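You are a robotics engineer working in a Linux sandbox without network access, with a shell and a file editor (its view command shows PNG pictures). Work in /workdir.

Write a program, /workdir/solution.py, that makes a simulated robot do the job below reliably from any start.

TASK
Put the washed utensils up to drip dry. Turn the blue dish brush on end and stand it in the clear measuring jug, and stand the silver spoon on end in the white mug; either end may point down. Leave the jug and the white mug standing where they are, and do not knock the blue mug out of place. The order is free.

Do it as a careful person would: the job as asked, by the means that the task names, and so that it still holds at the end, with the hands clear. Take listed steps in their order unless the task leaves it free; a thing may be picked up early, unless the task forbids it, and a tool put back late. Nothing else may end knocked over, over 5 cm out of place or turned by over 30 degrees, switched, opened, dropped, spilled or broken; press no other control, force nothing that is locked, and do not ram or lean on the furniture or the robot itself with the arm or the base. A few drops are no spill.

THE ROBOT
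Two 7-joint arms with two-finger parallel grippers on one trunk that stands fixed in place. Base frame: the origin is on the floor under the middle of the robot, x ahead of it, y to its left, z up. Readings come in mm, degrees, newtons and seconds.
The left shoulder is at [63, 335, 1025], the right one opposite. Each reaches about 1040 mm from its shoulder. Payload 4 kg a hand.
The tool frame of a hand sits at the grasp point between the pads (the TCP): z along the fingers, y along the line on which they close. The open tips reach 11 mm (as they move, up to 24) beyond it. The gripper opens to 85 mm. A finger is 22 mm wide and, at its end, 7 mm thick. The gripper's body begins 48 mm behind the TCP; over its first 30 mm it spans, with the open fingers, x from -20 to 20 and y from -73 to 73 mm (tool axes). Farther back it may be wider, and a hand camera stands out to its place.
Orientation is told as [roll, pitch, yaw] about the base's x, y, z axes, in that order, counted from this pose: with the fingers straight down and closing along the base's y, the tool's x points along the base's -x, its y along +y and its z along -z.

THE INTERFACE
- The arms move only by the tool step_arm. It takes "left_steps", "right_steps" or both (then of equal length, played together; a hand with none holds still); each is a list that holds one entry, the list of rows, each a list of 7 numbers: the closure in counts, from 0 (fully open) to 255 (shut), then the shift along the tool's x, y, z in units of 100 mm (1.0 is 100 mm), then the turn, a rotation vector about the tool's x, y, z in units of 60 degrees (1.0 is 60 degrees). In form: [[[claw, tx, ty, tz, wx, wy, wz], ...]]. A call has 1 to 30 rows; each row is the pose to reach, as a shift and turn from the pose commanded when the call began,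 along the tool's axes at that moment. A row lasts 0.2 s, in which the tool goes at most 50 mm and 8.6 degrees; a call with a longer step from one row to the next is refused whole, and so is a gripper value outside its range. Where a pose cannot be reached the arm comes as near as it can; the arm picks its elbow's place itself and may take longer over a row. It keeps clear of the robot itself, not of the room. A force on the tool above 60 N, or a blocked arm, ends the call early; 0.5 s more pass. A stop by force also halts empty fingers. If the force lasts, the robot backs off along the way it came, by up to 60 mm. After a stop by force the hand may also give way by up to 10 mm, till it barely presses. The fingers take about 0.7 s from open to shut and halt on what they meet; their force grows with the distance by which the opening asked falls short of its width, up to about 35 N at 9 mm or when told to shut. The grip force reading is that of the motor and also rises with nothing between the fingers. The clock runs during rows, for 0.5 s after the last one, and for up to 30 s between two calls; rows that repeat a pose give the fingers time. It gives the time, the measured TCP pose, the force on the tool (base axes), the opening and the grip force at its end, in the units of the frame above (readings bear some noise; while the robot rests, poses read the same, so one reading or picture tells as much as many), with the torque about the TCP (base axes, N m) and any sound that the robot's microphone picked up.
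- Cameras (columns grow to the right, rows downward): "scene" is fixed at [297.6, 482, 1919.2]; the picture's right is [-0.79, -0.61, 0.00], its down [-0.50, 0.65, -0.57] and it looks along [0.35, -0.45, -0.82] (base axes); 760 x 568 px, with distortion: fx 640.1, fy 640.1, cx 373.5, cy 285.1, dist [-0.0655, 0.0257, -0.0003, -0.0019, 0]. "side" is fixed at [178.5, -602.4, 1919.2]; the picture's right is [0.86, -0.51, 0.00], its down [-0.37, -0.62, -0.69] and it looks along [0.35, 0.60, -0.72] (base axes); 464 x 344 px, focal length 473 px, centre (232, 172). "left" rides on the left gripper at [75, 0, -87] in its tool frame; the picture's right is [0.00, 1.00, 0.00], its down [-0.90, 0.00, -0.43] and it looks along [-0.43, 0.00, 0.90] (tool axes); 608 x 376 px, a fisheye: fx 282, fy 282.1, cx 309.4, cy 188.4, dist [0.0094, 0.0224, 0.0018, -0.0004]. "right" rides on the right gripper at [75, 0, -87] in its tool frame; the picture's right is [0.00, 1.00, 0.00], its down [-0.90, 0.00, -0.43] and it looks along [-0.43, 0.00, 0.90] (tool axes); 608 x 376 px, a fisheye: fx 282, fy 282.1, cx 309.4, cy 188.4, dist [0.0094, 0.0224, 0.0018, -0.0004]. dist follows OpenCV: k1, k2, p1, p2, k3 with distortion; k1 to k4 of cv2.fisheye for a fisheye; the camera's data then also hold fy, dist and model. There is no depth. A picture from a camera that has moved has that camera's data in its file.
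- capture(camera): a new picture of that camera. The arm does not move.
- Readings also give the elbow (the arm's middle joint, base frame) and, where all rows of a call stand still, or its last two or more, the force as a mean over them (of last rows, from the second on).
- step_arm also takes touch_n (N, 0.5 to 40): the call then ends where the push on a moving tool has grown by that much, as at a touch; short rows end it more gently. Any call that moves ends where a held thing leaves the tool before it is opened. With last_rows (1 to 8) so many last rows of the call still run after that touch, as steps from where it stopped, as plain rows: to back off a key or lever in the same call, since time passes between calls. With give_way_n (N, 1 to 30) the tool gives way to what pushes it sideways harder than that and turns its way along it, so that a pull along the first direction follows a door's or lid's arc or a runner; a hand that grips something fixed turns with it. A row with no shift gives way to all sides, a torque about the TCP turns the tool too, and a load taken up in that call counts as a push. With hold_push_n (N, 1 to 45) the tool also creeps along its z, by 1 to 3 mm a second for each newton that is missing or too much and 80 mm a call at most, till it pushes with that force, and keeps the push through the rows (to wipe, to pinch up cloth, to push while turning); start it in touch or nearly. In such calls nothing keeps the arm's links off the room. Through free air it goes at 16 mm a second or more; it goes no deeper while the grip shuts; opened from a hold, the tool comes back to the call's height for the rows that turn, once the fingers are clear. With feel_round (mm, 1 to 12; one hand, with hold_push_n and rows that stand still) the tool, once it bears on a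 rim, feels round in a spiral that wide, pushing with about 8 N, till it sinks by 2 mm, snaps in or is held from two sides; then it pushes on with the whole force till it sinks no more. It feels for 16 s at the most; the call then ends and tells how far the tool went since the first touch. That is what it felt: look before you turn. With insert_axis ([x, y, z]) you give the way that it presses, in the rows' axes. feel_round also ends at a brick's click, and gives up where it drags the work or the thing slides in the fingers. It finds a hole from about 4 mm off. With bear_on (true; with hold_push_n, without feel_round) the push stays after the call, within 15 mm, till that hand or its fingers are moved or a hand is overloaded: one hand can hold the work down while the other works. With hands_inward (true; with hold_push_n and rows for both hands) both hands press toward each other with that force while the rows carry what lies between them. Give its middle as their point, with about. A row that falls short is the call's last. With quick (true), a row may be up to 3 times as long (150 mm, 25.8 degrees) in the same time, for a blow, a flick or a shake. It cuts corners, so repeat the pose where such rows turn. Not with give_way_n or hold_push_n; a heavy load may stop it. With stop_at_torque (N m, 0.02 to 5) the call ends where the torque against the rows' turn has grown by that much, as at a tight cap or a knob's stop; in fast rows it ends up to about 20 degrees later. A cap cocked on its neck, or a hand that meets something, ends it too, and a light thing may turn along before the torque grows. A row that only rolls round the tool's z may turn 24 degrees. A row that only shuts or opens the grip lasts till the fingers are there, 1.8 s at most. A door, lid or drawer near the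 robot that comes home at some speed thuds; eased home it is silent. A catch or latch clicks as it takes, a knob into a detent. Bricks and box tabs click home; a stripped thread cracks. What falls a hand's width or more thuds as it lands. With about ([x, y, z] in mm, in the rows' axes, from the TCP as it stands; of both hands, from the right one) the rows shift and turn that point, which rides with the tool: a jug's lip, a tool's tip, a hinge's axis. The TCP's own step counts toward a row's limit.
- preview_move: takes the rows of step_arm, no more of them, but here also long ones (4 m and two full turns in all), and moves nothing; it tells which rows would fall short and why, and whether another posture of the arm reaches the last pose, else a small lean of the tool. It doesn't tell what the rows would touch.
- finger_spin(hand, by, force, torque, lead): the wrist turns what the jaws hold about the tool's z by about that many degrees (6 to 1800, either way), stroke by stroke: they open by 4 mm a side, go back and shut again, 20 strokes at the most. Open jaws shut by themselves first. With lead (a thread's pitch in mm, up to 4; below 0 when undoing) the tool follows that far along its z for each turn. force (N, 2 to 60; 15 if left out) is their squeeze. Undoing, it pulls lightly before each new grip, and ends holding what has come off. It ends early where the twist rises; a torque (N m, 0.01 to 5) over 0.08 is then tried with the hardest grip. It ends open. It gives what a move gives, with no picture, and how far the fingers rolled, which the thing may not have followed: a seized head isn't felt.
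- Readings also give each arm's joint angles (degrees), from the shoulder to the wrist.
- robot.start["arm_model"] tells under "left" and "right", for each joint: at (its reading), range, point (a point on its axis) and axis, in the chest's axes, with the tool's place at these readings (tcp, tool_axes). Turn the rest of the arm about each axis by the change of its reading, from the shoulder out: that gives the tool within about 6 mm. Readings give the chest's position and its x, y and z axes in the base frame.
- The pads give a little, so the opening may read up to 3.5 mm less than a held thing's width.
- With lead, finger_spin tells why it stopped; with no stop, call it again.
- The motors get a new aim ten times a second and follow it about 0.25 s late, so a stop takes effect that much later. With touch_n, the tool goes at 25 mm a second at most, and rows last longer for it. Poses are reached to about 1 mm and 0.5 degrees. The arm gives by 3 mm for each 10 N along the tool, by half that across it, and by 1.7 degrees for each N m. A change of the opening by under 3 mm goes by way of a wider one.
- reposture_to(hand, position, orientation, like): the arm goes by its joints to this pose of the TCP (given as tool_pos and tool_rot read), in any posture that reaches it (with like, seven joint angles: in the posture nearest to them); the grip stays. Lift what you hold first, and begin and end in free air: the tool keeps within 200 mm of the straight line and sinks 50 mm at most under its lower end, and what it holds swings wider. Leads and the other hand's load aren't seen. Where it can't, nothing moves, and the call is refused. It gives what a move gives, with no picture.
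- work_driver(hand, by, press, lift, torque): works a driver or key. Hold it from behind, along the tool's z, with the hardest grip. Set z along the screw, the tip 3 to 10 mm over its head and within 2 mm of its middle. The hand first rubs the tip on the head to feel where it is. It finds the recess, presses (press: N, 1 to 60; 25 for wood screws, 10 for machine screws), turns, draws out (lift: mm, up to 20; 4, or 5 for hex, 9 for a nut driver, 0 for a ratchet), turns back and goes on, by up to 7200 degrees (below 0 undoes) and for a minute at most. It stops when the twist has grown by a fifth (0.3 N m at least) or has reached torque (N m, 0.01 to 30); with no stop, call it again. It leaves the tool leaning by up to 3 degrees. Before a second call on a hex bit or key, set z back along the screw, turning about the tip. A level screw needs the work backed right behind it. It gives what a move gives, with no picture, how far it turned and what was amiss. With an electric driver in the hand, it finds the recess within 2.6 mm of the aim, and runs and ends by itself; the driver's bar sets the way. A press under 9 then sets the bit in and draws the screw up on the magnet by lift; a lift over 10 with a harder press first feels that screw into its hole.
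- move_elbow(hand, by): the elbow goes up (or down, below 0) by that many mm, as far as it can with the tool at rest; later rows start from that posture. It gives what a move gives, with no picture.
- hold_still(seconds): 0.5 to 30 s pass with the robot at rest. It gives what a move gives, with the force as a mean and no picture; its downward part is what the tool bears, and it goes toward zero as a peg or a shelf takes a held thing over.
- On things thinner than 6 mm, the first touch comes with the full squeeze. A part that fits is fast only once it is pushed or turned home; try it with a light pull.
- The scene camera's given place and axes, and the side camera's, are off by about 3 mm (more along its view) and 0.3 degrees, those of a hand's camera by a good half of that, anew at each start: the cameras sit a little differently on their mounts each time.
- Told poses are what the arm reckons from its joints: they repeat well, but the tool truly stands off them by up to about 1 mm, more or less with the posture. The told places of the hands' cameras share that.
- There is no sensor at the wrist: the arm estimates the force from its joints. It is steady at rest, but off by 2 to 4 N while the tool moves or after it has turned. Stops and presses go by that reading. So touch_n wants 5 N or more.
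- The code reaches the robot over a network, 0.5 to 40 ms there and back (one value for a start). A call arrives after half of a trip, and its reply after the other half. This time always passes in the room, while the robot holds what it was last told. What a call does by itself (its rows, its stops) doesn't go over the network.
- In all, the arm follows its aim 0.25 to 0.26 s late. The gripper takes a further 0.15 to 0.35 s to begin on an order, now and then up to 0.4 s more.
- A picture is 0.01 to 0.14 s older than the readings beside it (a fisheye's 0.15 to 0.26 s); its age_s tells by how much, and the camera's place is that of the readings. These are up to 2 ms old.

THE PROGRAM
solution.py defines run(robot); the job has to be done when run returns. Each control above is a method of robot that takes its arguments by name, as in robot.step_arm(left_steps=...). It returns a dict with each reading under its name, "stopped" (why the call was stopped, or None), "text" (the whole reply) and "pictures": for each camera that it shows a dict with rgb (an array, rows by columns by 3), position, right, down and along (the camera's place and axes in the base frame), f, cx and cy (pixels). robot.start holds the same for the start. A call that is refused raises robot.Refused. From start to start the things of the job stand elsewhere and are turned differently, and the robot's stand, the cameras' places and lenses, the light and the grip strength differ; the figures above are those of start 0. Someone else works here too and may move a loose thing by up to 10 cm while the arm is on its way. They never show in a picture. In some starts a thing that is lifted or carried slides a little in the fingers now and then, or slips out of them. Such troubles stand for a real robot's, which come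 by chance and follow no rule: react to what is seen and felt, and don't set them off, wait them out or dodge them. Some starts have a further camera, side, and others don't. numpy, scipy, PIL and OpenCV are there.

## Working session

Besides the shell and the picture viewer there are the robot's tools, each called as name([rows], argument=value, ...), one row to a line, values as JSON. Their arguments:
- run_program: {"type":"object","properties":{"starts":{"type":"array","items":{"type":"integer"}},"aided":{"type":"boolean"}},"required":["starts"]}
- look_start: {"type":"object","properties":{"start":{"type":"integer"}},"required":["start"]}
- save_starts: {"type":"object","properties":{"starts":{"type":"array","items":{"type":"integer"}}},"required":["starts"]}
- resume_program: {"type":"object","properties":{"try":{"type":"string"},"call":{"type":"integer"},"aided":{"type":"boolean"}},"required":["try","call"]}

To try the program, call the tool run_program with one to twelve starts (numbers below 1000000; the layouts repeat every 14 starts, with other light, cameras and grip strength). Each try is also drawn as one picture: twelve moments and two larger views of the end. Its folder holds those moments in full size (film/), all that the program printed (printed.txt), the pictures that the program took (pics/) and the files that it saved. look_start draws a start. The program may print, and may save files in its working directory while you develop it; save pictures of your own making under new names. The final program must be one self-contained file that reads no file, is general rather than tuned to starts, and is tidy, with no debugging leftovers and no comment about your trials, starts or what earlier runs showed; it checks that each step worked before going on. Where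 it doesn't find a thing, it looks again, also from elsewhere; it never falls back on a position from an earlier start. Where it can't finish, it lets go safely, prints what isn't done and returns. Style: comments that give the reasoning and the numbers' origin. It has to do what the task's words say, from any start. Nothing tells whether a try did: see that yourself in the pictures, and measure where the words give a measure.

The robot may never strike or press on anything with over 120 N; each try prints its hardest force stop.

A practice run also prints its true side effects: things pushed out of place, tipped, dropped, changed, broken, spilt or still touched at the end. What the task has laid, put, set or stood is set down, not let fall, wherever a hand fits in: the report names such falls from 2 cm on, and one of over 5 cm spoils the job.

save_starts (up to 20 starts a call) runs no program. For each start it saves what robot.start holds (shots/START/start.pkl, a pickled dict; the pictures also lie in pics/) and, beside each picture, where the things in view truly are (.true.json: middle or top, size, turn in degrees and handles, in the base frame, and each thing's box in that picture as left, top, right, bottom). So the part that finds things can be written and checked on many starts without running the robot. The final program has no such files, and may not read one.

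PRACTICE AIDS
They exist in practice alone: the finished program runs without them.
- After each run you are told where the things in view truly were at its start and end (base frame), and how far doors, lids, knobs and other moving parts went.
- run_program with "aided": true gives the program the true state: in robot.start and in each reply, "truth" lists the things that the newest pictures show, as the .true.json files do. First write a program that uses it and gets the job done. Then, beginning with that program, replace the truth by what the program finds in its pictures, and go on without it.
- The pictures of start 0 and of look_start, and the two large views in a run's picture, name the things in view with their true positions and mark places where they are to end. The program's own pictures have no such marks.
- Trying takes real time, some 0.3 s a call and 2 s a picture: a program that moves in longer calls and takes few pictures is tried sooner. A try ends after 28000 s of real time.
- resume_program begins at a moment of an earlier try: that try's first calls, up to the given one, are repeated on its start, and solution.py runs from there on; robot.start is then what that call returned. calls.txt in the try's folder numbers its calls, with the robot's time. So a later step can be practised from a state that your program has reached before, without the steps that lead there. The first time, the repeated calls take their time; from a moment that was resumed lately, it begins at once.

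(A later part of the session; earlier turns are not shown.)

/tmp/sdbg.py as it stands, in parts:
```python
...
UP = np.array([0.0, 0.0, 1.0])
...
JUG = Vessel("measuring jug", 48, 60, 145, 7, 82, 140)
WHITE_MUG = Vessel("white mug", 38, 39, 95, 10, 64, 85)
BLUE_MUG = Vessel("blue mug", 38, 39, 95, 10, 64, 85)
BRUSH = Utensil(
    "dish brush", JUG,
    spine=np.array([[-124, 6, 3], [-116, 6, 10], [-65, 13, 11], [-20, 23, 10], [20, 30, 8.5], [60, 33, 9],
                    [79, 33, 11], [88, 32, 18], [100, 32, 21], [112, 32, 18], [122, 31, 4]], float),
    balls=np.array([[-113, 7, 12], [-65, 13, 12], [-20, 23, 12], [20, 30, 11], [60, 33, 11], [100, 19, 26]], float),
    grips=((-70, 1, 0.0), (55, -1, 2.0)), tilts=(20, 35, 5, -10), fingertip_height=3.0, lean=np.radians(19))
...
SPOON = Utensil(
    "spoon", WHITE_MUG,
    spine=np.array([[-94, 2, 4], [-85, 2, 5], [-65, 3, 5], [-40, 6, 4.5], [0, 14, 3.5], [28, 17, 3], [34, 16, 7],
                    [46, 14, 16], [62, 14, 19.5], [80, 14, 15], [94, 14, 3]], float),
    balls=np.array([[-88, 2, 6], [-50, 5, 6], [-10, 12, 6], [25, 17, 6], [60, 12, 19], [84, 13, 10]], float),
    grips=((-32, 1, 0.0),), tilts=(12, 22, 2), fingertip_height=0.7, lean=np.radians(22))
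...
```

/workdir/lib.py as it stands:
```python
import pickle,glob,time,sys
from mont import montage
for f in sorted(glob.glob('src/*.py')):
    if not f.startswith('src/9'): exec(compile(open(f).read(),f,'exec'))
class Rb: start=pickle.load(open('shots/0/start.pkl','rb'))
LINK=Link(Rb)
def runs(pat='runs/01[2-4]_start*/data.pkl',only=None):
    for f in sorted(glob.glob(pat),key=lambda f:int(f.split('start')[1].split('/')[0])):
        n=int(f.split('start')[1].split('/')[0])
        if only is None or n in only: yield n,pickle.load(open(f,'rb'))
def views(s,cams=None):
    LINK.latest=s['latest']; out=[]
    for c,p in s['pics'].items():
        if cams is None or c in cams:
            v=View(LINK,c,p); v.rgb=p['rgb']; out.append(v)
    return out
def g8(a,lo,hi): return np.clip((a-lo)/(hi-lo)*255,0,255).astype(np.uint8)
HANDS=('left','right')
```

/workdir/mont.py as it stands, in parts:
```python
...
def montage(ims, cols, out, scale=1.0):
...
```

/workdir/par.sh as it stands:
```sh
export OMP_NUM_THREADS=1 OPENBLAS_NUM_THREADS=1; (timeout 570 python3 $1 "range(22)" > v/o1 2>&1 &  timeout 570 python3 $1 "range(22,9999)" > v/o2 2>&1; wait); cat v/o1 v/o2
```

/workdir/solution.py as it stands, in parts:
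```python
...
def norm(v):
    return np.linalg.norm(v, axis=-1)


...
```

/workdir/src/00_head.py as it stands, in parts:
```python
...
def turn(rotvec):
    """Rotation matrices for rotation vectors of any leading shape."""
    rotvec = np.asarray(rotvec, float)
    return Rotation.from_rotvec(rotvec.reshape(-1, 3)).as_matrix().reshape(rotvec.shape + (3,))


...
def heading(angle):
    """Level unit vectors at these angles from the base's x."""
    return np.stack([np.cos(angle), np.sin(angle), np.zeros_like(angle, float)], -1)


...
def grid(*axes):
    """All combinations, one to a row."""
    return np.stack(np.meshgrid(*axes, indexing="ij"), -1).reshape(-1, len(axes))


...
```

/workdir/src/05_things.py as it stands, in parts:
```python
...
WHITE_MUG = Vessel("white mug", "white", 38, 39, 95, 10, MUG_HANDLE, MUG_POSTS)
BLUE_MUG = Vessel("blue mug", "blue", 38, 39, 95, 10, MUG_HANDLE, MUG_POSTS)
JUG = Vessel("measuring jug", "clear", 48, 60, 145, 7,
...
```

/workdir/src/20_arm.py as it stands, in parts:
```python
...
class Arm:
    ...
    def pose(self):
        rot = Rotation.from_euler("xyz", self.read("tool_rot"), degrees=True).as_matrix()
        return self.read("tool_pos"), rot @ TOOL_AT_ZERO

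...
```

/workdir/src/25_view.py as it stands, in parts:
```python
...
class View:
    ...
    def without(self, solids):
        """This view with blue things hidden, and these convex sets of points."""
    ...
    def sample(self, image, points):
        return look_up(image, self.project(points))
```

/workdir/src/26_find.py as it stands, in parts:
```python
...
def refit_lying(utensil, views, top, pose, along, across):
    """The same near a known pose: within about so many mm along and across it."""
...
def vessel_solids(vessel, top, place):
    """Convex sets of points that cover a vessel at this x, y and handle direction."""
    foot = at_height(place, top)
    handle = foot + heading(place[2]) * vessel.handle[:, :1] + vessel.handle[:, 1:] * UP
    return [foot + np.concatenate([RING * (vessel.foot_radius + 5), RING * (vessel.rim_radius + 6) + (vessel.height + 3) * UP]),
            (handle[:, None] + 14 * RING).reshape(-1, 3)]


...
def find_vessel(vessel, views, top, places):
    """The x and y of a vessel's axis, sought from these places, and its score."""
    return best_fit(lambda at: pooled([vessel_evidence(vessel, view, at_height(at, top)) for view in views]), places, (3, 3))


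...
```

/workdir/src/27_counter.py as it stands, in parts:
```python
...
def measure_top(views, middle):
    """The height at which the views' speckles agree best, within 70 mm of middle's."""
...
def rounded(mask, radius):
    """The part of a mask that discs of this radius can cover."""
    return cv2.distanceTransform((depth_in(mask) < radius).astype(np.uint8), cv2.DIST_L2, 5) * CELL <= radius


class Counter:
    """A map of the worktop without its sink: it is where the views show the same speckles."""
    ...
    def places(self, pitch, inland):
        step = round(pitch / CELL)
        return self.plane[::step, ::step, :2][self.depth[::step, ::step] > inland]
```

```bash
cd /workdir; cat e9.py; echo ------; cat e10.py; echo -----; cat e11.py; echo ----; cat e5.py; echo ----; cat e4.py; cat mont.py; ls runs
```

```text
from lib import *
ims=[]
for n,d in runs():
    t0=time.time(); V=[v for s in d[:5] if s['tag'] in('park','survey') for v in views(s)]; T=d[0]['truth']
    mid=np.mean([t['centre'] for k,t in T.items() if k in('spoon','dish brush','white mug','measuring jug')],0); mid[2]=900
    mid[2]=measure_top(V,mid); t1=time.time(); C=Counter(V,mid); print(n,mid[2],'%.1f %.1f'%(t1-t0,time.time()-t1))
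    im=V[0].sample(V[0].rgb,C.plane)//2+V[1].sample(V[1].rgb,C.plane)//2; im=im[...,::-1].copy(); im[C.bare,1]=200; im[np.abs(C.depth)<3]=(0,0,255)
    ims.append(im[::-1,::-1][60:520])
montage(ims,4,'v/a.png',.7)
------
from lib import *
import re
SIG=np.array([14,2.5,6,.3,.17,.03])
def moved(u,o,R,grip,d):
    pivot=np.array([grip,0,u.height(grip)]); A=R@turn(d[:,3:])
    return o+(pivot+d[:,:3])@R.T-A@pivot,A
def fit(u,V,o,R,grip,w=.012):
    seeds=np.random.default_rng(1).normal(size=(3000,6))*SIG*[1,.5,.6,.5,1,.5]
    d,sc=best_fit(lambda d: utensil_score(u,V,*moved(u,o,R,grip,d))-w*((d/SIG)**2).sum(1),seeds,SIG*[.3,.6,.4,.5,.25,.6])
    return d,sc,*[a[0] for a in moved(u,o,R,grip,d[None])]
for n,d in runs(only=eval(sys.argv[1])):
  for u in(BRUSH,SPOON):
    H=[i for i,s in enumerate(d) if s['tag']=='hover '+u.name]
    if not H: continue
    s=d[H[0]]; g=[x for x in d[:H[0]] if x['tag']=='grip '+u.name][-1]; name=list(g['pics'])[0]; arm=[a for a in LINK.arms if a.name==name][0]
    LINK.latest=g['latest']; p0,R0=arm.pose; t=g['truth'][u.name]; o,R=lying_frames(np.array([*t['centre'][:2],np.radians(t['yaw'])]),910)
    o,R=(o-p0)@R0,R0.T@R; grip=min((x for x,_,_ in u.grips),key=lambda x:abs((o+R@[x,0,u.height(x)])[0]))
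    V=views(s); p,Rt=arm.pose; o,R=p+Rt@o,Rt@R; t=s['truth'][u.name]; zc=t['size'][2]/2
    def err(o,R): return '%4.1f %3.0f'%(norm(o+R[:,2]*zc-t['centre']),np.degrees(np.arccos(R[2,2]))-t['tilt'])
    out=f'{n:3d} {u.name[:5]} g{grip:4d} s{int(np.sign((R0.T@Rt@Rt.T@R0)[0,0]*(Rt.T@R)[0,0])):2d} nom {err(o,R)}'
    for nm,sel in(('own',[v for v in V if v.camera==name]),('fix+own',[v for v in V if v.camera in('scene','side',name)]),('hands',[v for v in V if v.camera in HANDS]),('all',V)):
        dd,sc,o2,R2=fit(u,sel,o,R,grip); out+=f' | {nm} {err(o2,R2)} {sc:.2f}'
    print(out,flush=True)
-----
from lib import *
for n,d in runs(only=eval(sys.argv[1])):
  for u in(BRUSH,SPOON):
    E=[s for s in d if s['tag']=='end '+u.name]
    if not E: continue
    s=E[0]; T=s['truth']; out=f'{n:3d} {u.name[:5]}'
    sol=[x for v in(WHITE_MUG,BLUE_MUG) for x in vessel_solids(v,910,np.array([*T[v.name]['axis_at'][:2],np.radians(T[v.name]['yaw'])]))]
    neg=[x for x in d if x['tag']==('end dish brush' if u is SPOON else 'park')] or [d[0]]
    neg2=[x for x in d if x['tag']=='close '+u.vessel.name]
    for nm,V in(('hands',views(s,HANDS)),('all',views(s)),('NEG',views(neg[0])),('NEGclose',views(neg2[0]))):
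        if u is SPOON: V=[v.without(sol) for v in V]
        o,R,sc=max((find_standing(u,V,910,T[u.vessel.name]['axis_at'],e) for e in {g[1] for g in u.grips}),key=lambda r:r[2]); t=T[u.name]
        out+=f' | {nm} {sc:.2f}'+(' %4.1f'%norm(o+R[:,2]*t['size'][2]/2-t['centre']) if nm[0]!='N' else '')
    print(out,flush=True)
----
from lib import *
import copy
def wrap(a): return (np.degrees(a)+180)%360-180
def cover(v,ves,at,h):
    ring=heading(np.linspace(0,6.28,16)); c=at_height(at,910)
    v._cover(np.concatenate([c+ring*(ves.foot_radius+5),c+ring*(ves.rim_radius+6)+(ves.height+3)*UP]))
    line=c+heading(np.array(h))*ves.handle[:,:1]+ves.handle[:,1:]*UP
    v._cover((line[:,None]+ring*14).reshape(-1,3))
for n,d in runs(only=eval(sys.argv[1])):
    V=[v for s in d[:5] if s['tag'] in('park','survey') for v in views(s)]; T=d[0]['truth']
    mid=np.mean([t['centre'] for k,t in T.items() if k in('spoon','dish brush','white mug','measuring jug')],0); mid[2]=912
    C=Counter(V,mid); places=C.places(6,-40); out=f'{n:3d}'
    p,sc=find_vessel(KETTLE,V,910,C.places(8,-200)); h,lead=find_handle(KETTLE,V,910,p)
    sets=[('survey',V,T)]
    for tag,cams in(('close spoon',HANDS),('poise spoon',HANDS),('end dish brush',('scene','side'))):
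        ss=[s for s in d if s['tag']==tag]
        if ss: sets.append((tag[:5],views(ss[-1],cams),ss[-1]['truth']))
    for name,V,T in sets:
        for v in V:
            v.edges,v.glint; v.clear=v.clear*(blur(v.blue,3)<.05)
            cover(v,KETTLE,p,h)
            for u in(WHITE_MUG,BLUE_MUG): cover(v,u,T[u.name]['axis_at'],np.radians(T[u.name]['yaw']))
        t=T['spoon']; true=np.array([*t['centre'][:2],np.radians(t['yaw'])]); bowl=true[:2]+60*heading(true[2])[:2]
        near=norm(places-bowl)<30
        p1,s1=find_lying(SPOON,V,910,places[near],C); p2,s2=find_lying(SPOON,V,910,places[norm(places-bowl)>45],C)
        out+=' | %s %4.1f %3.0f %.2f f %.2f %s'%(name,norm(p1[:2]-true[:2]),wrap(p1[2]-true[2]),s1,s2,p2[:2].round() if s2>s1-.1 else '')
    print(out,flush=True)
----
from lib import *
def wrap(a): return (np.degrees(a)+180)%360-180
for n,d in runs():
    V=[v for s in d[:5] if s['tag'] in('park','survey') for v in views(s)]; T=d[0]['truth']
    mid=np.mean([t['centre'] for k,t in T.items() if k in('spoon','dish brush','white mug','measuring jug')],0)
    places=grid(np.arange(-330,380,6),np.arange(-420,420,6))+mid[:2]; out=f'{n:3d}'
    for u in (BRUSH,SPOON):
        t0=time.time(); p,sc=find_lying(u,V,910,places); t=T[u.name]
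        out+=f' | {u.name[:5]} {norm(p[:2]-t["centre"][:2]):4.1f} {wrap(p[2]-np.radians(t["yaw"])):4.0f} {sc:.2f} {time.time()-t0:.0f}s'
    for u in (JUG,WHITE_MUG,BLUE_MUG):
        t0=time.time(); p,sc=find_vessel(u,V,910,places); t=T[u.name]; h,lead=find_handle(u,V,910,p)
        out+=f' | {u.name[:4]} {norm(p[:2]-t["axis_at"][:2]):4.1f} {sc:.2f} h{wrap(h-np.radians(t["yaw"])):4.0f} {lead:.2f} {time.time()-t0:.0f}s'
    p,sc=find_vessel(KETTLE,V,910,places); h,lead=find_handle(KETTLE,V,910,p)
    print(out,'| k',p.round(),'%.2f %.0f %.2f'%(sc,wrap(h),lead),flush=True)
import sys, cv2, numpy as np
def montage(ims, cols, out, scale=1.0):
    ims=[cv2.resize(i,None,fx=scale,fy=scale,interpolation=cv2.INTER_AREA if scale<1 else cv2.INTER_CUBIC) for i in ims]
    h=max(i.shape[0] for i in ims); w=max(i.shape[1] for i in ims)
    rows=(len(ims)+cols-1)//cols
    M=np.zeros((rows*h,cols*w,3),np.uint8)
    for k,i in enumerate(ims):
        if i.ndim==2: i=cv2.cvtColor(i,cv2.COLOR_GRAY2BGR)
        M[k//cols*h:k//cols*h+i.shape[0],k%cols*w:k%cols*w+i.shape[1]]=i
    cv2.imwrite(out,M)
if __name__=='__main__':
    out=sys.argv[1]; cols=int(sys.argv[2]); sc=float(sys.argv[3])
    montage([cv2.imread(f) for f in sys.argv[4:]],cols,out,sc)
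002_start9
003_start1
004_start1
007_start1
008_start3
009_start3
010_start3
011_start3
012_start1
012_start5
013_start14
013_start16
013_start17
013_start18
013_start20
013_start21
013_start22
013_start23
014_start24
014_start25
014_start26
014_start27
014_start29
014_start33
```

View /workdir/start0/pics/000_scene.png

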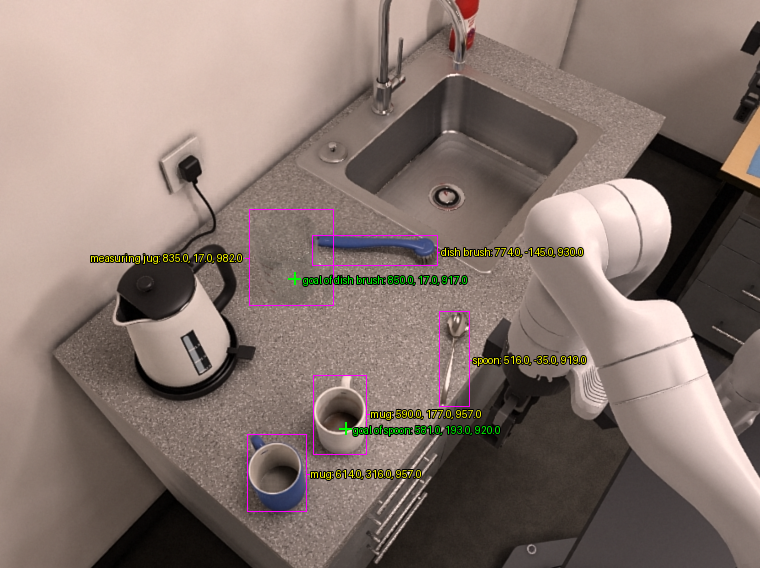

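```bash
cd /workdir; cat > e12.py <<'EOF'
from lib import *
ims=[]
for n,d in runs():
    t0=time.time(); V=[v for s in d[:5] if s['tag'] in('park','survey') for v in views(s)]; T=d[0]['truth']
    mid=np.mean([T[k]['centre'] for k in('dish brush','blue mug','measuring jug')],0); mid[2]=900
    mid[2]=measure_top(V,mid); t1=time.time(); C=Counter(V,mid)
    im=V[0].sample(V[0].rgb,C.plane)//2+V[1].sample(V[1].rgb,C.plane)//2; im=im[...,::-1].copy(); im[C.bare,1]=200; im[np.abs(C.depth)<3]=(0,0,255)
    parts,_=ndimage.label(rounded(C.depth>0,60)); big=parts==np.bincount(parts.ravel())[1:].argmax()+1
    pts=[C.plane[big][::7,:2]]
    for v in (JUG,WHITE_MUG,BLUE_MUG): pts.append((T[v.name]['axis_at']+RING*(v.rim_radius+20))[:,:2])
    for a in LINK.arms: pts.append((a.shoulder+RING*350)[:,:2])
    pts=np.concatenate(pts); H=ConvexHull(pts)
    px=((pts[H.vertices]-C.plane[0,0,:2])/CELL)[:,::-1].astype(np.int32); cv2.polylines(im,[px],True,(0,255,255),2)
    for k in('spoon','dish brush'):
        t=T[k]; c=np.array(t['centre']); h=heading(np.radians(t['yaw']))*t['size'][0]/2
        cv2.polylines(im,[((np.array([c-h,c+h])[:,:2]-C.plane[0,0,:2])/CELL)[:,::-1].astype(np.int32)],False,(255,0,255),3)
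    print(n,mid[2],'%.1f %.1f'%(t1-t0,time.time()-t1),pts[H.vertices].max(0).round(),pts[H.vertices].min(0).round())
    im=im[::-1,::-1][40:560].copy(); cv2.putText(im,str(n),(10,40),0,1.3,(255,255,255),3); ims.append(im)
montage(ims,4,'v/a.png',.7)
EOF
python3 e12.py
```

```text
1 912.0 1.9 0.5 [1073.  685.] [-293. -684.]
5 906.0 1.8 0.5 [1089.  685.] [-293. -684.]
14 916.0 2.0 0.5 [1075.  685.] [-293. -684.]
16 912.0 1.8 0.6 [1066.  685.] [-293. -684.]
17 910.0 2.0 0.6 [1084.  685.] [-293. -684.]
18 914.0 1.9 0.4 [1083.  685.] [-293. -684.]
20 908.0 2.2 0.6 [1081.  685.] [-293. -684.]
21 914.0 1.8 0.5 [1083.  685.] [-293. -684.]
22 914.0 1.8 0.6 [1085.  685.] [-293. -684.]
23 920.0 1.8 0.6 [859. 801.] [-293. -684.]
24 914.0 1.8 0.5 [1071.  685.] [-293. -684.]
25 912.0 1.8 0.5 [1086.  685.] [-293. -684.]
26 914.0 2.4 0.5 [1084.  685.] [-293. -684.]
27 912.0 2.1 0.5 [1076.  685.] [-293. -684.]
29 918.0 1.9 0.6 [1067.  685.] [-293. -684.]
33 914.0 2.0 0.5 [1081.  685.] [-293. -684.]
```

View /workdir/v/a.png

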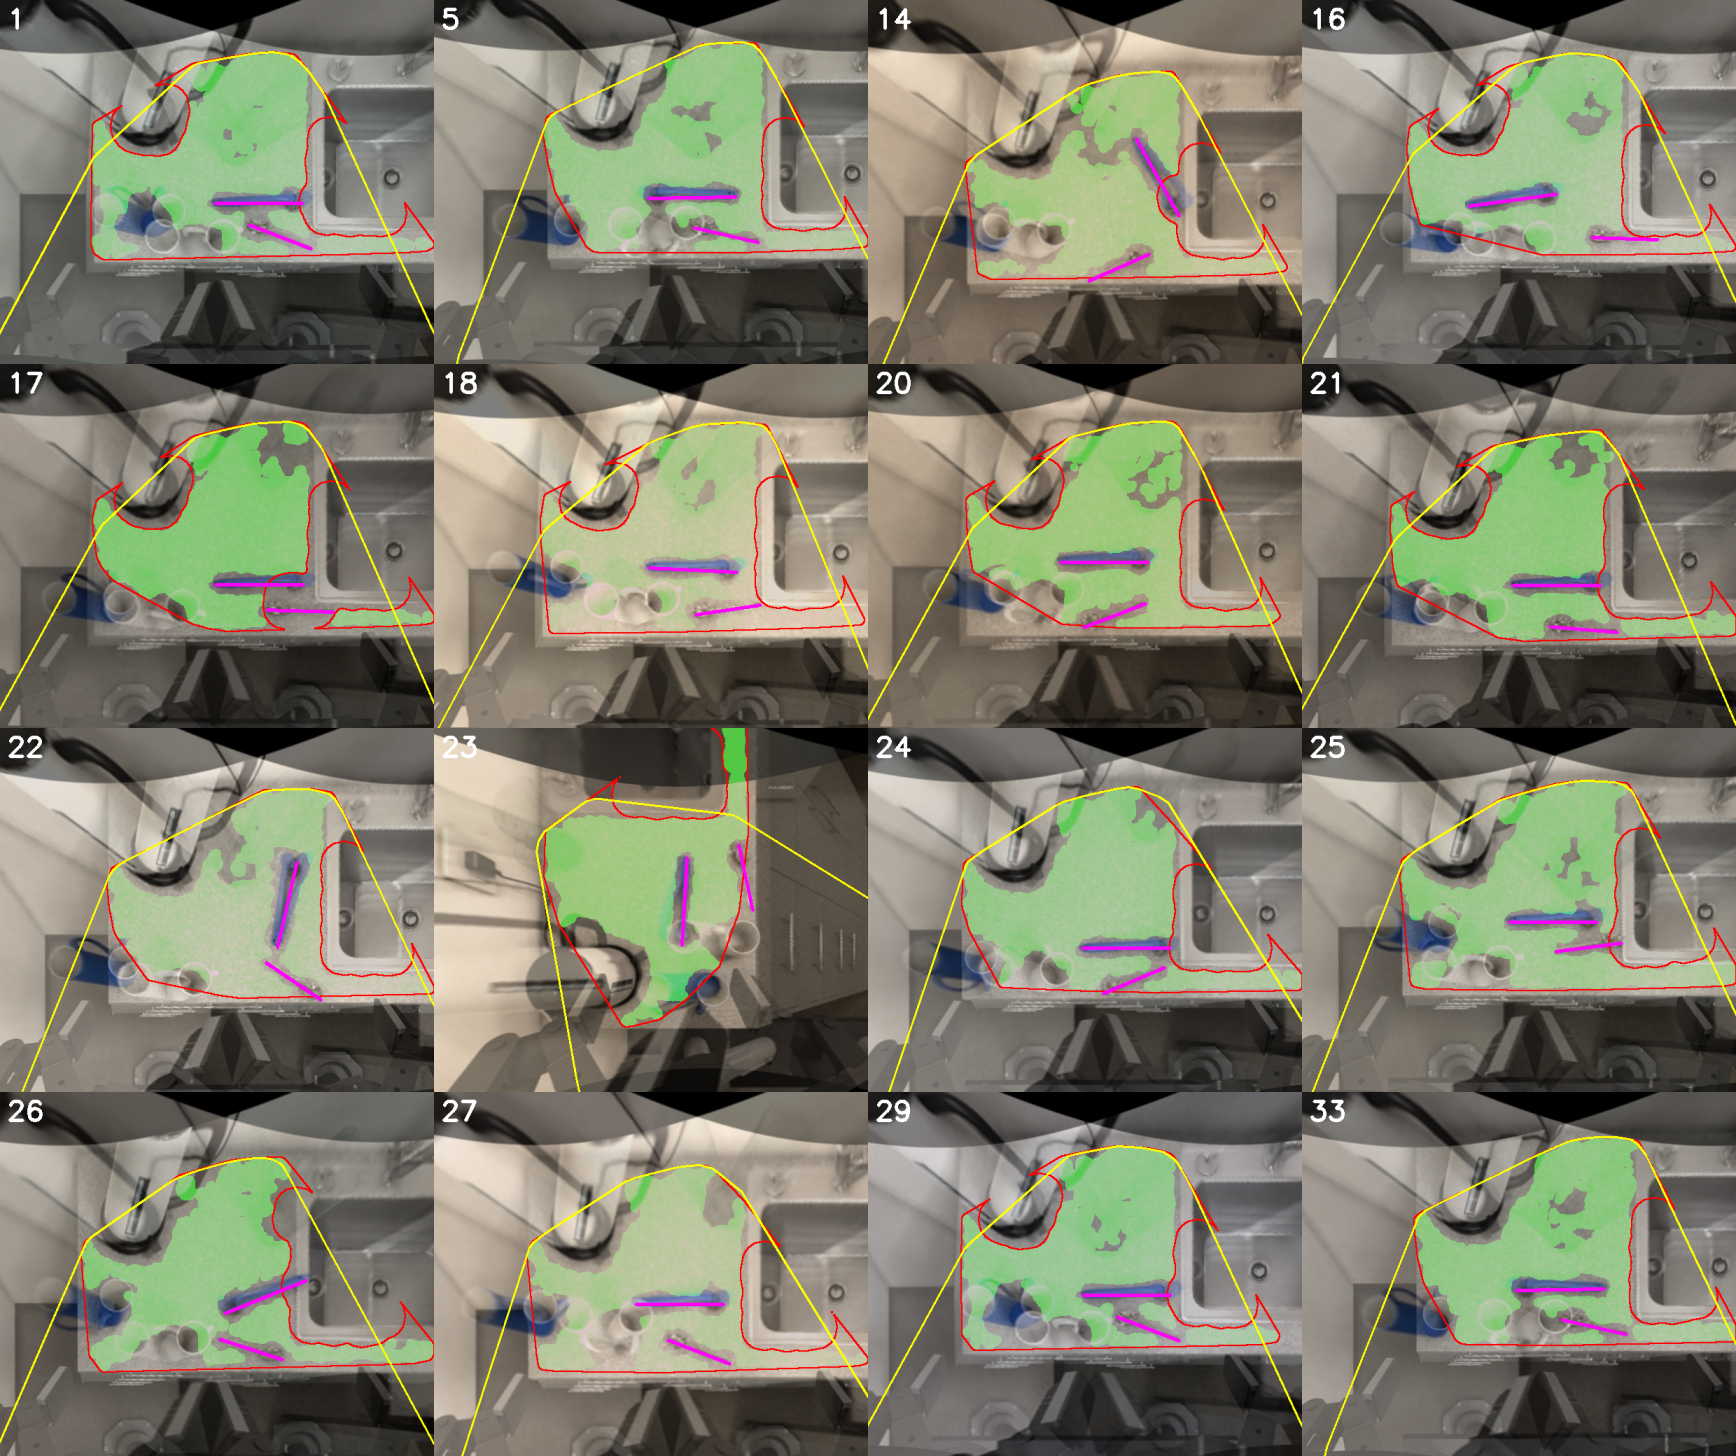

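```bash
cd /workdir; grep -n "offset=\|lean=" solution.py; grep -h "grip t" runs/01[2-4]*/printed.txt | awk '{print $5}' | sort -n | tr '\n' ' '; cat > e13.py <<'EOF'
from lib import *
for n,d in runs(only=eval(sys.argv[1])):
    st=pickle.load(open(f'shots/{n}/start.pkl','rb')); p=st['pictures']['scene']; e,a=np.array(p['position']),np.array(p['along'])
    mid=e+a*(900-e[2])/a[2]; V=views(d[0]); T=d[0]['truth']
    aim=np.mean([T[k]['centre'] for k in('dish brush','blue mug','measuring jug')],0); m0=mid.copy()
    mid[2]=measure_top(V,mid)
    try:
        C=Counter(V,mid); c=C.places(10,40).mean(0)
    except Setback: c=np.zeros(2)
    pl=grid(np.arange(-500,500,8),np.arange(-500,500,8))+mid[:2]
    b,sb=find_vessel(BLUE_MUG,V,900,pl); j,sj=find_vessel(JUG,V,900,pl); w,sw=find_vessel(WHITE_MUG,V,900,pl)
    print(n,m0[:2].round(),mid[2],'aim',aim[:2].round(),'counter',c.round(),'blue %.0f %.2f jug %.0f %.2f white %.0f %.2f'%(norm(b-T['blue mug']['axis_at'][:2]),sb,norm(j-T['measuring jug']['axis_at'][:2]),sj,norm(w-T['white mug']['axis_at'][:2]),sw),flush=True)
EOF
sh par.sh e13.py
```

```text
112:    offset=4.0, lean=np.radians(19))
122:    offset=8.0, lean=np.radians(22))
0.0 10.4 10.4 10.4 10.4 10.4 10.4 10.4 10.4 10.4 10.4 10.4 10.5 10.5 10.5 10.5 10.5 10.5 10.6 17.9 17.9 17.9 18.0 18.0 18.3 18.4 18.4 18.5 24.8 24.8 24.8 24.8 24.8 24.8 25.2 1 [558.  72.] 912.0 aim [681.  -0.] counter [831.  -7.] blue 2 0.91 jug 6 0.44 white 5 0.55
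5 [396. 122.] 906.0 aim [671. 108.] counter [746.  12.] blue 5 1.13 jug 10 0.47 white 4 0.64
14 [617. 210.] 916.0 aim [741.  63.] counter [659.  -3.] blue 5 0.71 jug 660 0.31 white 3 0.43
16 [ 489. -291.] 910.0 aim [680.  41.] counter [741.   2.] blue 1045 0.57 jug 785 0.33 white 384 0.55
src/27_counter.py:33: RuntimeWarning: overflow encountered in multiply
  return cv2.distanceTransform((depth_in(mask) < radius).astype(np.uint8), cv2.DIST_L2, 5) * CELL <= radius
17 [577. -97.] 908.0 aim [708.   3.] counter [728.  12.] blue 5 0.89 jug 15 0.38 white 4 0.61
18 [557. 119.] 914.0 aim [711.  43.] counter [715.  41.] blue 5 1.01 jug 4 0.31 white 13 0.47
20 [557. 108.] 908.0 aim [707.  17.] counter [725.  11.] blue 4 0.97 jug 604 0.36 white 6 0.60
21 [563.  49.] 912.0 aim [735. -12.] counter [735. -17.] blue 5 0.86 jug 14 0.41 white 4 0.54
22 [456. 294.] 912.0 aim [719.  94.] counter [750.  -2.] blue 9 0.88 jug 17 0.28 white 6 0.58
23 [445. 381.] 918.0 aim [523. 473.] counter [659. 379.] blue 3 0.89 jug 14 0.33 white 4 0.46
24 [600. -41.] 913.9999999999999 aim [701.  98.] counter [733.  76.] blue 1 0.85 jug 6 0.38 white 3 0.57
25 [439.  80.] 911.9999999999999 aim [696.  70.] counter [695.  45.] blue 6 0.91 jug 15 0.38 white 4 0.52
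26 [ 579. -123.] 914.0000000000001 aim [732.   6.] counter [710.  -9.] blue 7 0.97 jug 15 0.39 white 453 0.45
27 [635. -42.] 912.0 aim [746. 103.] counter [719.  39.] blue 6 1.09 jug 3 0.33 white 6 0.50
src/27_counter.py:33: RuntimeWarning: overflow encountered in multiply
  return cv2.distanceTransform((depth_in(mask) < radius).astype(np.uint8), cv2.DIST_L2, 5) * CELL <= radius
29 [ 511. -135.] 916.0 aim [681.  -0.] counter [725. 107.] blue 6 0.83 jug 9 0.36 white 387 0.45
33 [ 530. -133.] 914.0 aim [671. 108.] counter [786.  -2.] blue 4 1.10 jug 11 0.36 white 419 0.51
```

```bash
cd /workdir; cat > e14.py <<'EOF'
from lib import *
def wrap(a): return (np.degrees(a)+180)%360-180
for n,d in runs(only=eval(sys.argv[1])):
  for s in d:
    if not s['tag'].startswith(('poise','grip')): continue
    u=BRUSH if 'brush' in s['tag'] else SPOON; T=s['truth']; t=T[u.name]; true=np.array([*t['centre'][:2],np.radians(t['yaw'])])
    V=views(s); name=list(s['pics'])[0]; arm=[a for a in LINK.arms if a.name==name][0]; side=np.sign(arm.pose[1][:,0]@heading(true[2]))
    if u is SPOON:
        sol=[x for v in(WHITE_MUG,BLUE_MUG) for x in vessel_solids(v,910,np.array([*T[v.name]['axis_at'][:2],np.radians(T[v.name]['yaw'])]))]
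        V=[v.without(sol) for v in V]
    A=turn(true[2]*UP); out=f"{n:3d} {s['tag'][:11]:11s} s{side:2.0f} w{arm.opening:4.1f} off{((arm.pose[0]-t['centre'])@A)[:2].round()}"
    for top in (910,917):
        p,sc=refit_lying(u,V,top,true+A@[4,-3,.03],10,6); e=(p-true)@A; out+=' | %5.1f %4.1f %4.1f %.2f'%(e[0],e[1],np.degrees(e[2]),sc)
    for mv in ([70,0,0],[-70,0,0],[50,50,0],[0,-70,0]):
        p,sc=refit_lying(u,V,910,true+A@mv,10,6); out+=' | %.2f'%sc
    print(out,flush=True)
EOF
sh par.sh e14.py | sort -k2,3 -s
```

```text
  1 grip dish b s 1 w18.4 off[55. -1.] |  -1.3 -2.3 -0.1 0.56 |   4.1 -2.3  0.2 0.72 | 0.07 | 0.32 | -0.00 | -0.00
  5 grip dish b s-1 w24.8 off[-77.  -0.] |  -0.8  0.4 -0.2 0.19 |  -4.9  0.7  0.1 0.17 | 0.14 | 0.27 | -0.00 | -0.00
  5 grip dish b s-1 w24.8 off[-77.  -1.] |  -1.3 -0.1  0.1 0.19 |  -5.6  0.3  0.6 0.18 | 0.14 | 0.26 | -0.00 | -0.00
 14 grip dish b s 1 w17.9 off[55. -1.] |  -0.5 -1.1  0.1 0.63 |   5.1 -0.5  0.5 0.48 | 0.15 | 0.14 | -0.00 | -0.00
 14 grip dish b s 1 w17.9 off[54. -0.] |   0.6 -0.3  0.4 0.64 |   0.5  0.0 -0.3 0.48 | 0.07 | 0.14 | -0.00 | -0.00
 16 grip dish b s 1 w18.3 off[55. -1.] |  -1.1 -0.6  0.7 0.60 |   2.8 -0.8 -0.2 0.66 | 0.07 | 0.30 | -0.00 | -0.00
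 17 grip dish b s 1 w18.0 off[55. -1.] |  -0.7 -1.9  0.8 0.38 |   2.8 -1.7 -0.2 0.36 | 0.08 | 0.09 | -0.00 | -0.00
 18 grip dish b s 1 w18.4 off[55. -1.] |  -0.7 -0.7  1.6 0.52 |   0.9 -0.6  0.1 0.52 | 0.09 | 0.19 | -0.00 | -0.00
 20 grip dish b s 1 w18.5 off[55. -1.] |   0.2  0.0  0.4 0.62 |   4.2 -0.7 -0.2 0.67 | 0.15 | 0.29 | -0.00 | -0.00
 22 grip dish b s-1 w24.8 off[-76.  -1.] |  -3.6 -2.5 -0.0 0.19 |  -7.9 -4.0 -0.6 0.13 | 0.14 | 0.29 | -0.00 | -0.00
 23 grip dish b s-1 w24.8 off[-72.   0.] |  -0.1  0.4 -0.7 0.18 |  -2.5 -0.2 -0.8 0.17 | 0.11 | 0.24 | -0.00 | -0.00
 24 grip dish b s-1 w24.8 off[-70.  -1.] |   1.1 -1.1  0.2 0.17 |   0.3 -2.7 -0.4 0.16 | 0.10 | 0.09 | -0.00 | -0.00
 25 grip dish b s-1 w25.2 off[-76.   0.] |  -3.5  0.4 -0.7 0.18 |  -7.6  0.9 -0.1 0.17 | 0.14 | 0.27 | -0.00 | -0.00
 26 grip dish b s 1 w18.0 off[55.  0.] |   1.5  1.7 -0.7 0.56 |   3.2  1.8  0.2 0.59 | 0.16 | 0.20 | -0.00 | -0.00
 29 grip dish b s 1 w17.9 off[55. -1.] |   1.6 -0.6  0.0 0.65 |   3.1 -1.0 -0.2 0.70 | 0.14 | 0.29 | -0.00 | -0.00
 33 grip dish b s-1 w24.8 off[-76.  -1.] |  -3.4 -0.0 -0.4 0.19 |  -7.6  0.1  0.2 0.17 | 0.15 | 0.30 | -0.00 | -0.00
  1 grip spoon  s 1 w10.4 off[-36.   0.] |   2.3 -0.7  0.6 0.43 |   2.7 -0.4  0.2 0.43 | 0.03 | -0.04 | 0.00 | 0.02
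  5 grip spoon  s-1 w10.4 off[-36.  -0.] |   0.3  5.4  3.7 0.26 | -10.1  2.3  1.1 0.19 | 0.06 | 0.15 | 0.01 | 0.00
 14 grip spoon  s 1 w10.5 off[-36.  -0.] |   0.3 -1.8  0.5 0.33 |  -2.3 -1.2  1.0 0.31 | 0.05 | 0.06 | -0.00 | -0.27
 16 grip spoon  s 1 w10.5 off[-36.   1.] |   0.3  2.2 -0.9 0.53 |  -2.8  2.0 -1.3 0.49 | 0.03 | 0.03 | 0.00 | -0.03
 17 grip spoon  s 1 w10.4 off[-36.  -0.] |   2.0 -0.8  0.5 0.47 |   1.7 -0.9  0.6 0.47 | 0.02 | -0.02 | -0.01 | 0.01
 18 grip spoon  s 1 w10.5 off[-36.  -0.] |   2.7  0.1 -0.6 0.39 |  -1.0  0.1  0.5 0.40 | 0.02 | 0.02 | -0.00 | -0.00
 20 grip spoon  s-1 w 0.0 off[-64.  84.] |  -4.3 -0.3  1.8 0.04 |  -5.7  2.9 -0.6 0.01 | -0.00 | 0.01 | -0.00 | 0.03
 20 grip spoon  s-1 w10.6 off[-35.  -1.] | -10.3 -0.7  2.2 0.14 |   2.4 -1.1  2.7 0.10 | 0.05 | 0.07 | 0.00 | -0.01
 21 grip spoon  s 1 w10.4 off[-36.  -0.] |   0.5 -1.3  0.5 0.42 |  -2.2 -1.3 -0.6 0.32 | 0.02 | -0.03 | 0.01 | -0.01
 22 grip spoon  s-1 w10.4 off[-37.  -1.] |  -5.6 -6.7 -3.3 0.16 |   2.5 -4.5 -1.5 0.15 | 0.03 | 0.13 | -0.01 | -0.01
 22 grip spoon  s-1 w10.4 off[-36.  -2.] |  -4.5 -4.5 -0.8 0.15 |   3.1 -5.3 -1.7 0.14 | 0.02 | 0.14 | -0.00 | -0.00
 23 grip spoon  s 1 w10.4 off[-39.  -0.] |   2.6  2.1 -0.1 0.46 |   0.9  2.5  0.5 0.43 | 0.04 | -0.00 | 0.04 | -0.20
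 24 grip spoon  s 1 w10.4 off[-36.   0.] |  -0.8  1.8  0.1 0.34 |  -1.6  1.6 -0.2 0.27 | 0.04 | 0.08 | -0.14 | 0.03
 24 grip spoon  s-1 w10.4 off[-35.  -1.] |   3.8 -5.4 -2.1 0.25 |   1.5 -5.2 -1.6 0.20 | 0.07 | 0.11 | 0.01 | -0.02
 25 grip spoon  s 1 w10.5 off[-39.   0.] |   0.6 -1.0  1.4 0.33 |  -1.7 -1.0  1.5 0.37 | 0.03 | -0.01 | 0.00 | -0.04
 26 grip spoon  s 1 w10.5 off[-36.   0.] |   1.4  4.0  0.2 0.43 |   0.9  3.9 -0.1 0.43 | 0.02 | -0.02 | -0.01 | -0.25
 27 grip spoon  s 1 w10.5 off[-36.   0.] |   1.1 -1.2  0.2 0.38 |   1.2 -1.5  0.3 0.30 | 0.01 | -0.05 | 0.00 | -0.05
 29 grip spoon  s 1 w10.4 off[-36.  -1.] |   1.5 -0.7  0.0 0.47 |   4.0 -0.4  0.0 0.40 | 0.03 | -0.03 | 0.00 | 0.00
 33 grip spoon  s-1 w10.4 off[-36.  -0.] |  -0.6  0.2  0.0 0.19 |   6.3  1.1  0.7 0.15 | 0.05 | 0.15 | 0.01 | -0.00
  1 poise dish  s 1 w85.2 off[55. -0.] |  -1.9 -2.0  0.1 0.71 |   0.4 -2.0 -0.0 0.80 | 0.12 | 0.24 | -0.00 | -0.00
  5 poise dish  s-1 w85.2 off[-76.   0.] |  -0.2  1.2  0.5 0.59 |  -2.5 -0.4  0.2 0.70 | 0.12 | 0.30 | -0.00 | -0.00
  5 poise dish  s-1 w85.2 off[-76.   0.] |  -0.4  0.8  0.0 0.59 |  -2.9 -0.7 -0.4 0.70 | 0.12 | 0.29 | -0.00 | -0.00
 14 poise dish  s 1 w85.0 off[56. -0.] |  -1.9 -1.3  0.2 0.67 |   0.2 -0.8 -0.0 0.78 | 0.08 | 0.25 | -0.00 | -0.00
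 14 poise dish  s 1 w85.0 off[55. -1.] |  -1.5 -1.4  0.7 0.66 |   0.0 -1.0  0.3 0.79 | 0.08 | 0.26 | -0.00 | -0.00
 16 poise dish  s 1 w85.2 off[56.  0.] |  -1.7  0.0 -0.3 0.74 |   1.4  0.8 -0.6 0.67 | 0.10 | 0.28 | -0.00 | -0.00
 17 poise dish  s-1 w85.2 off[-57. -76.] | -10.5 -0.2  0.2 0.55 | -10.2 -1.3  1.3 0.48 | 0.09 | 0.32 | -0.00 | -0.00
 17 poise dish  s 1 w85.2 off[56. -0.] |  -0.5 -2.0  0.1 0.61 |   0.5 -2.0 -0.3 0.69 | 0.10 | 0.30 | -0.00 | -0.00
 18 poise dish  s 1 w85.3 off[55. -0.] |  -2.0 -0.7 -0.6 0.63 |  -0.7 -0.8 -0.3 0.78 | 0.12 | 0.26 | -0.00 | -0.00
 20 poise dish  s 1 w85.1 off[55.  0.] |  -0.5  0.4 -0.2 0.75 |   0.2  0.1 -0.1 0.78 | 0.12 | 0.26 | -0.00 | -0.00
 21 poise dish  s-1 w85.3 off[-83. -80.] |  -4.8 -2.4  0.2 0.83 |  -1.5 -1.0  0.9 0.65 | 0.09 | 0.30 | 0.00 | -0.00
 22 poise dish  s-1 w85.3 off[-159.   -7.] |  -2.9 -1.9  1.3 0.65 |  -1.8 -4.5  0.0 0.53 | 0.06 | 0.41 | -0.00 | -0.00
 22 poise dish  s-1 w85.3 off[-77.  -2.] |  -2.6 -1.9  1.0 0.71 |  -2.0 -4.4 -0.1 0.50 | 0.06 | 0.30 | -0.00 | -0.00
 23 poise dish  s-1 w85.1 off[-73.  -0.] |  -4.5 -0.7 -1.6 0.69 |  -2.1  1.8  0.7 0.58 | 0.08 | 0.29 | -0.00 | -0.00
 24 poise dish  s-1 w85.2 off[-70.  -0.] |  -2.6  1.0  2.0 0.49 |  -8.9  2.6  2.1 0.39 | 0.14 | 0.27 | -0.00 | -0.00
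 25 poise dish  s-1 w85.2 off[-75.  -0.] |  -4.1  2.1  0.3 0.59 |  -5.3  2.5  0.4 0.59 | 0.12 | 0.31 | -0.00 | -0.00
 26 poise dish  s 1 w85.2 off[57. -2.] |   0.2  2.2 -0.6 0.65 |   2.1  2.1 -0.2 0.72 | 0.10 | 0.28 | -0.00 | -0.00
 29 poise dish  s 1 w85.2 off[55.  1.] |  -1.2  1.3 -0.5 0.70 |   1.4  1.3 -1.0 0.56 | 0.14 | 0.27 | -0.00 | -0.00
 33 poise dish  s-1 w85.2 off[-76.  -0.] |   4.9  0.3  0.1 0.66 |  10.5 -0.4  0.0 0.56 | 0.15 | 0.32 | -0.00 | -0.00
  1 poise spoon s 1 w85.2 off[-36.   0.] |   3.2 -0.0 -0.0 0.44 |   2.9  0.1  0.0 0.45 | 0.12 | -0.02 | -0.01 | -0.08
  5 poise spoon s-1 w85.2 off[-37.   1.] |  -1.6  0.6  0.2 0.46 |  -0.6  0.4  0.2 0.45 | 0.08 | 0.13 | -0.01 | -0.07
 14 poise spoon s 1 w85.0 off[-36.  -0.] |   1.4 -1.4  0.1 0.51 |  -2.2 -2.0  0.5 0.53 | 0.23 | 0.05 | 0.10 | -0.10
 16 poise spoon s 1 w85.2 off[-37.  -0.] |   0.3  1.1 -0.0 0.45 |   2.9 -5.1  1.1 0.36 | 0.04 | 0.03 | -0.20 | -0.10
 17 poise spoon s 1 w85.2 off[-37.  -0.] |   1.9 -1.4  0.1 0.47 |   2.1 -1.1  0.6 0.45 | 0.14 | 0.02 | -0.07 | -0.12
 18 poise spoon s 1 w85.3 off[-36.   0.] |   2.6  1.1  1.0 0.42 |   1.5  0.7  0.4 0.42 | 0.06 | 0.05 | -0.03 | -0.05
 20 poise spoon s-1 w85.1 off[-36.  -1.] |  -2.4 -1.5 -1.0 0.40 | -10.9 -1.1 -0.8 0.37 | -0.04 | -0.03 | -0.38 | -0.10
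 20 poise spoon s-1 w84.8 off[-36.   0.] |   0.3 -3.8 -1.5 0.22 | -10.5 -3.8 -1.8 0.19 | 0.00 | -0.04 | -0.13 | -0.13
 21 poise spoon s 1 w85.3 off[-35.   1.] |   1.1 -1.3  0.0 0.50 |   0.6 -1.3 -0.0 0.46 | 0.12 | 0.01 | -0.09 | -0.07
 22 poise spoon s-1 w85.3 off[-36.   1.] |  -1.8 -1.9  0.6 0.43 |  -0.8  2.4  3.4 0.31 | -0.06 | 0.10 | -0.07 | -0.16
 22 poise spoon s-1 w84.8 off[-37.  -0.] |  -5.5 -2.3  0.6 0.45 |  -3.6  1.9  3.7 0.29 | -0.06 | 0.08 | -0.09 | -0.15
 23 poise spoon s 1 w85.1 off[-41.  -0.] |   3.3  2.6  1.0 0.51 |   2.8  1.7  0.1 0.49 | 0.24 | 0.07 | 0.04 | -0.00
 24 poise spoon s 1 w85.2 off[-35.   1.] |  -1.0  1.2  0.1 0.46 |   3.9 -4.1  2.8 0.35 | -0.07 | 0.04 | -0.16 | -0.03
 24 poise spoon s-1 w84.8 off[-35.  -0.] |   0.3 -3.5 -0.4 0.41 |   3.3 -4.6 -1.5 0.33 | -0.03 | -0.00 | -0.38 | -0.19
 25 poise spoon s 1 w85.2 off[-40.  -1.] |   0.9  0.8  1.8 0.39 |  -0.5  6.2 -2.1 0.33 | -0.06 | 0.04 | -0.11 | -0.03
 26 poise spoon s 1 w85.2 off[-36.  -0.] |   0.6  3.8  0.7 0.46 |   2.9  3.7  0.7 0.46 | 0.08 | -0.05 | -0.00 | -0.16
 27 poise spoon s 1 w85.3 off[-100.  -21.] |   0.9 -3.9 -2.1 0.46 |   3.3 -5.2 -2.4 0.45 | 0.14 | -0.00 | -0.04 | -0.02
 27 poise spoon s 1 w85.3 off[-37.   0.] |   0.5 -1.7  0.3 0.33 |  -0.2 -1.6  0.4 0.28 | 0.07 | 0.01 | -0.04 | -0.07
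 29 poise spoon s 1 w85.2 off[-36.   1.] |   2.5 -0.7 -0.2 0.47 |   2.2 -0.7 -0.3 0.45 | 0.17 | 0.03 | -0.01 | -0.09
 33 poise spoon s-1 w85.2 off[-35.   1.] |  -1.5  0.2  0.2 0.42 |  -2.8  0.4  0.2 0.37 | 0.05 | 0.01 | -0.09 | -0.15
```

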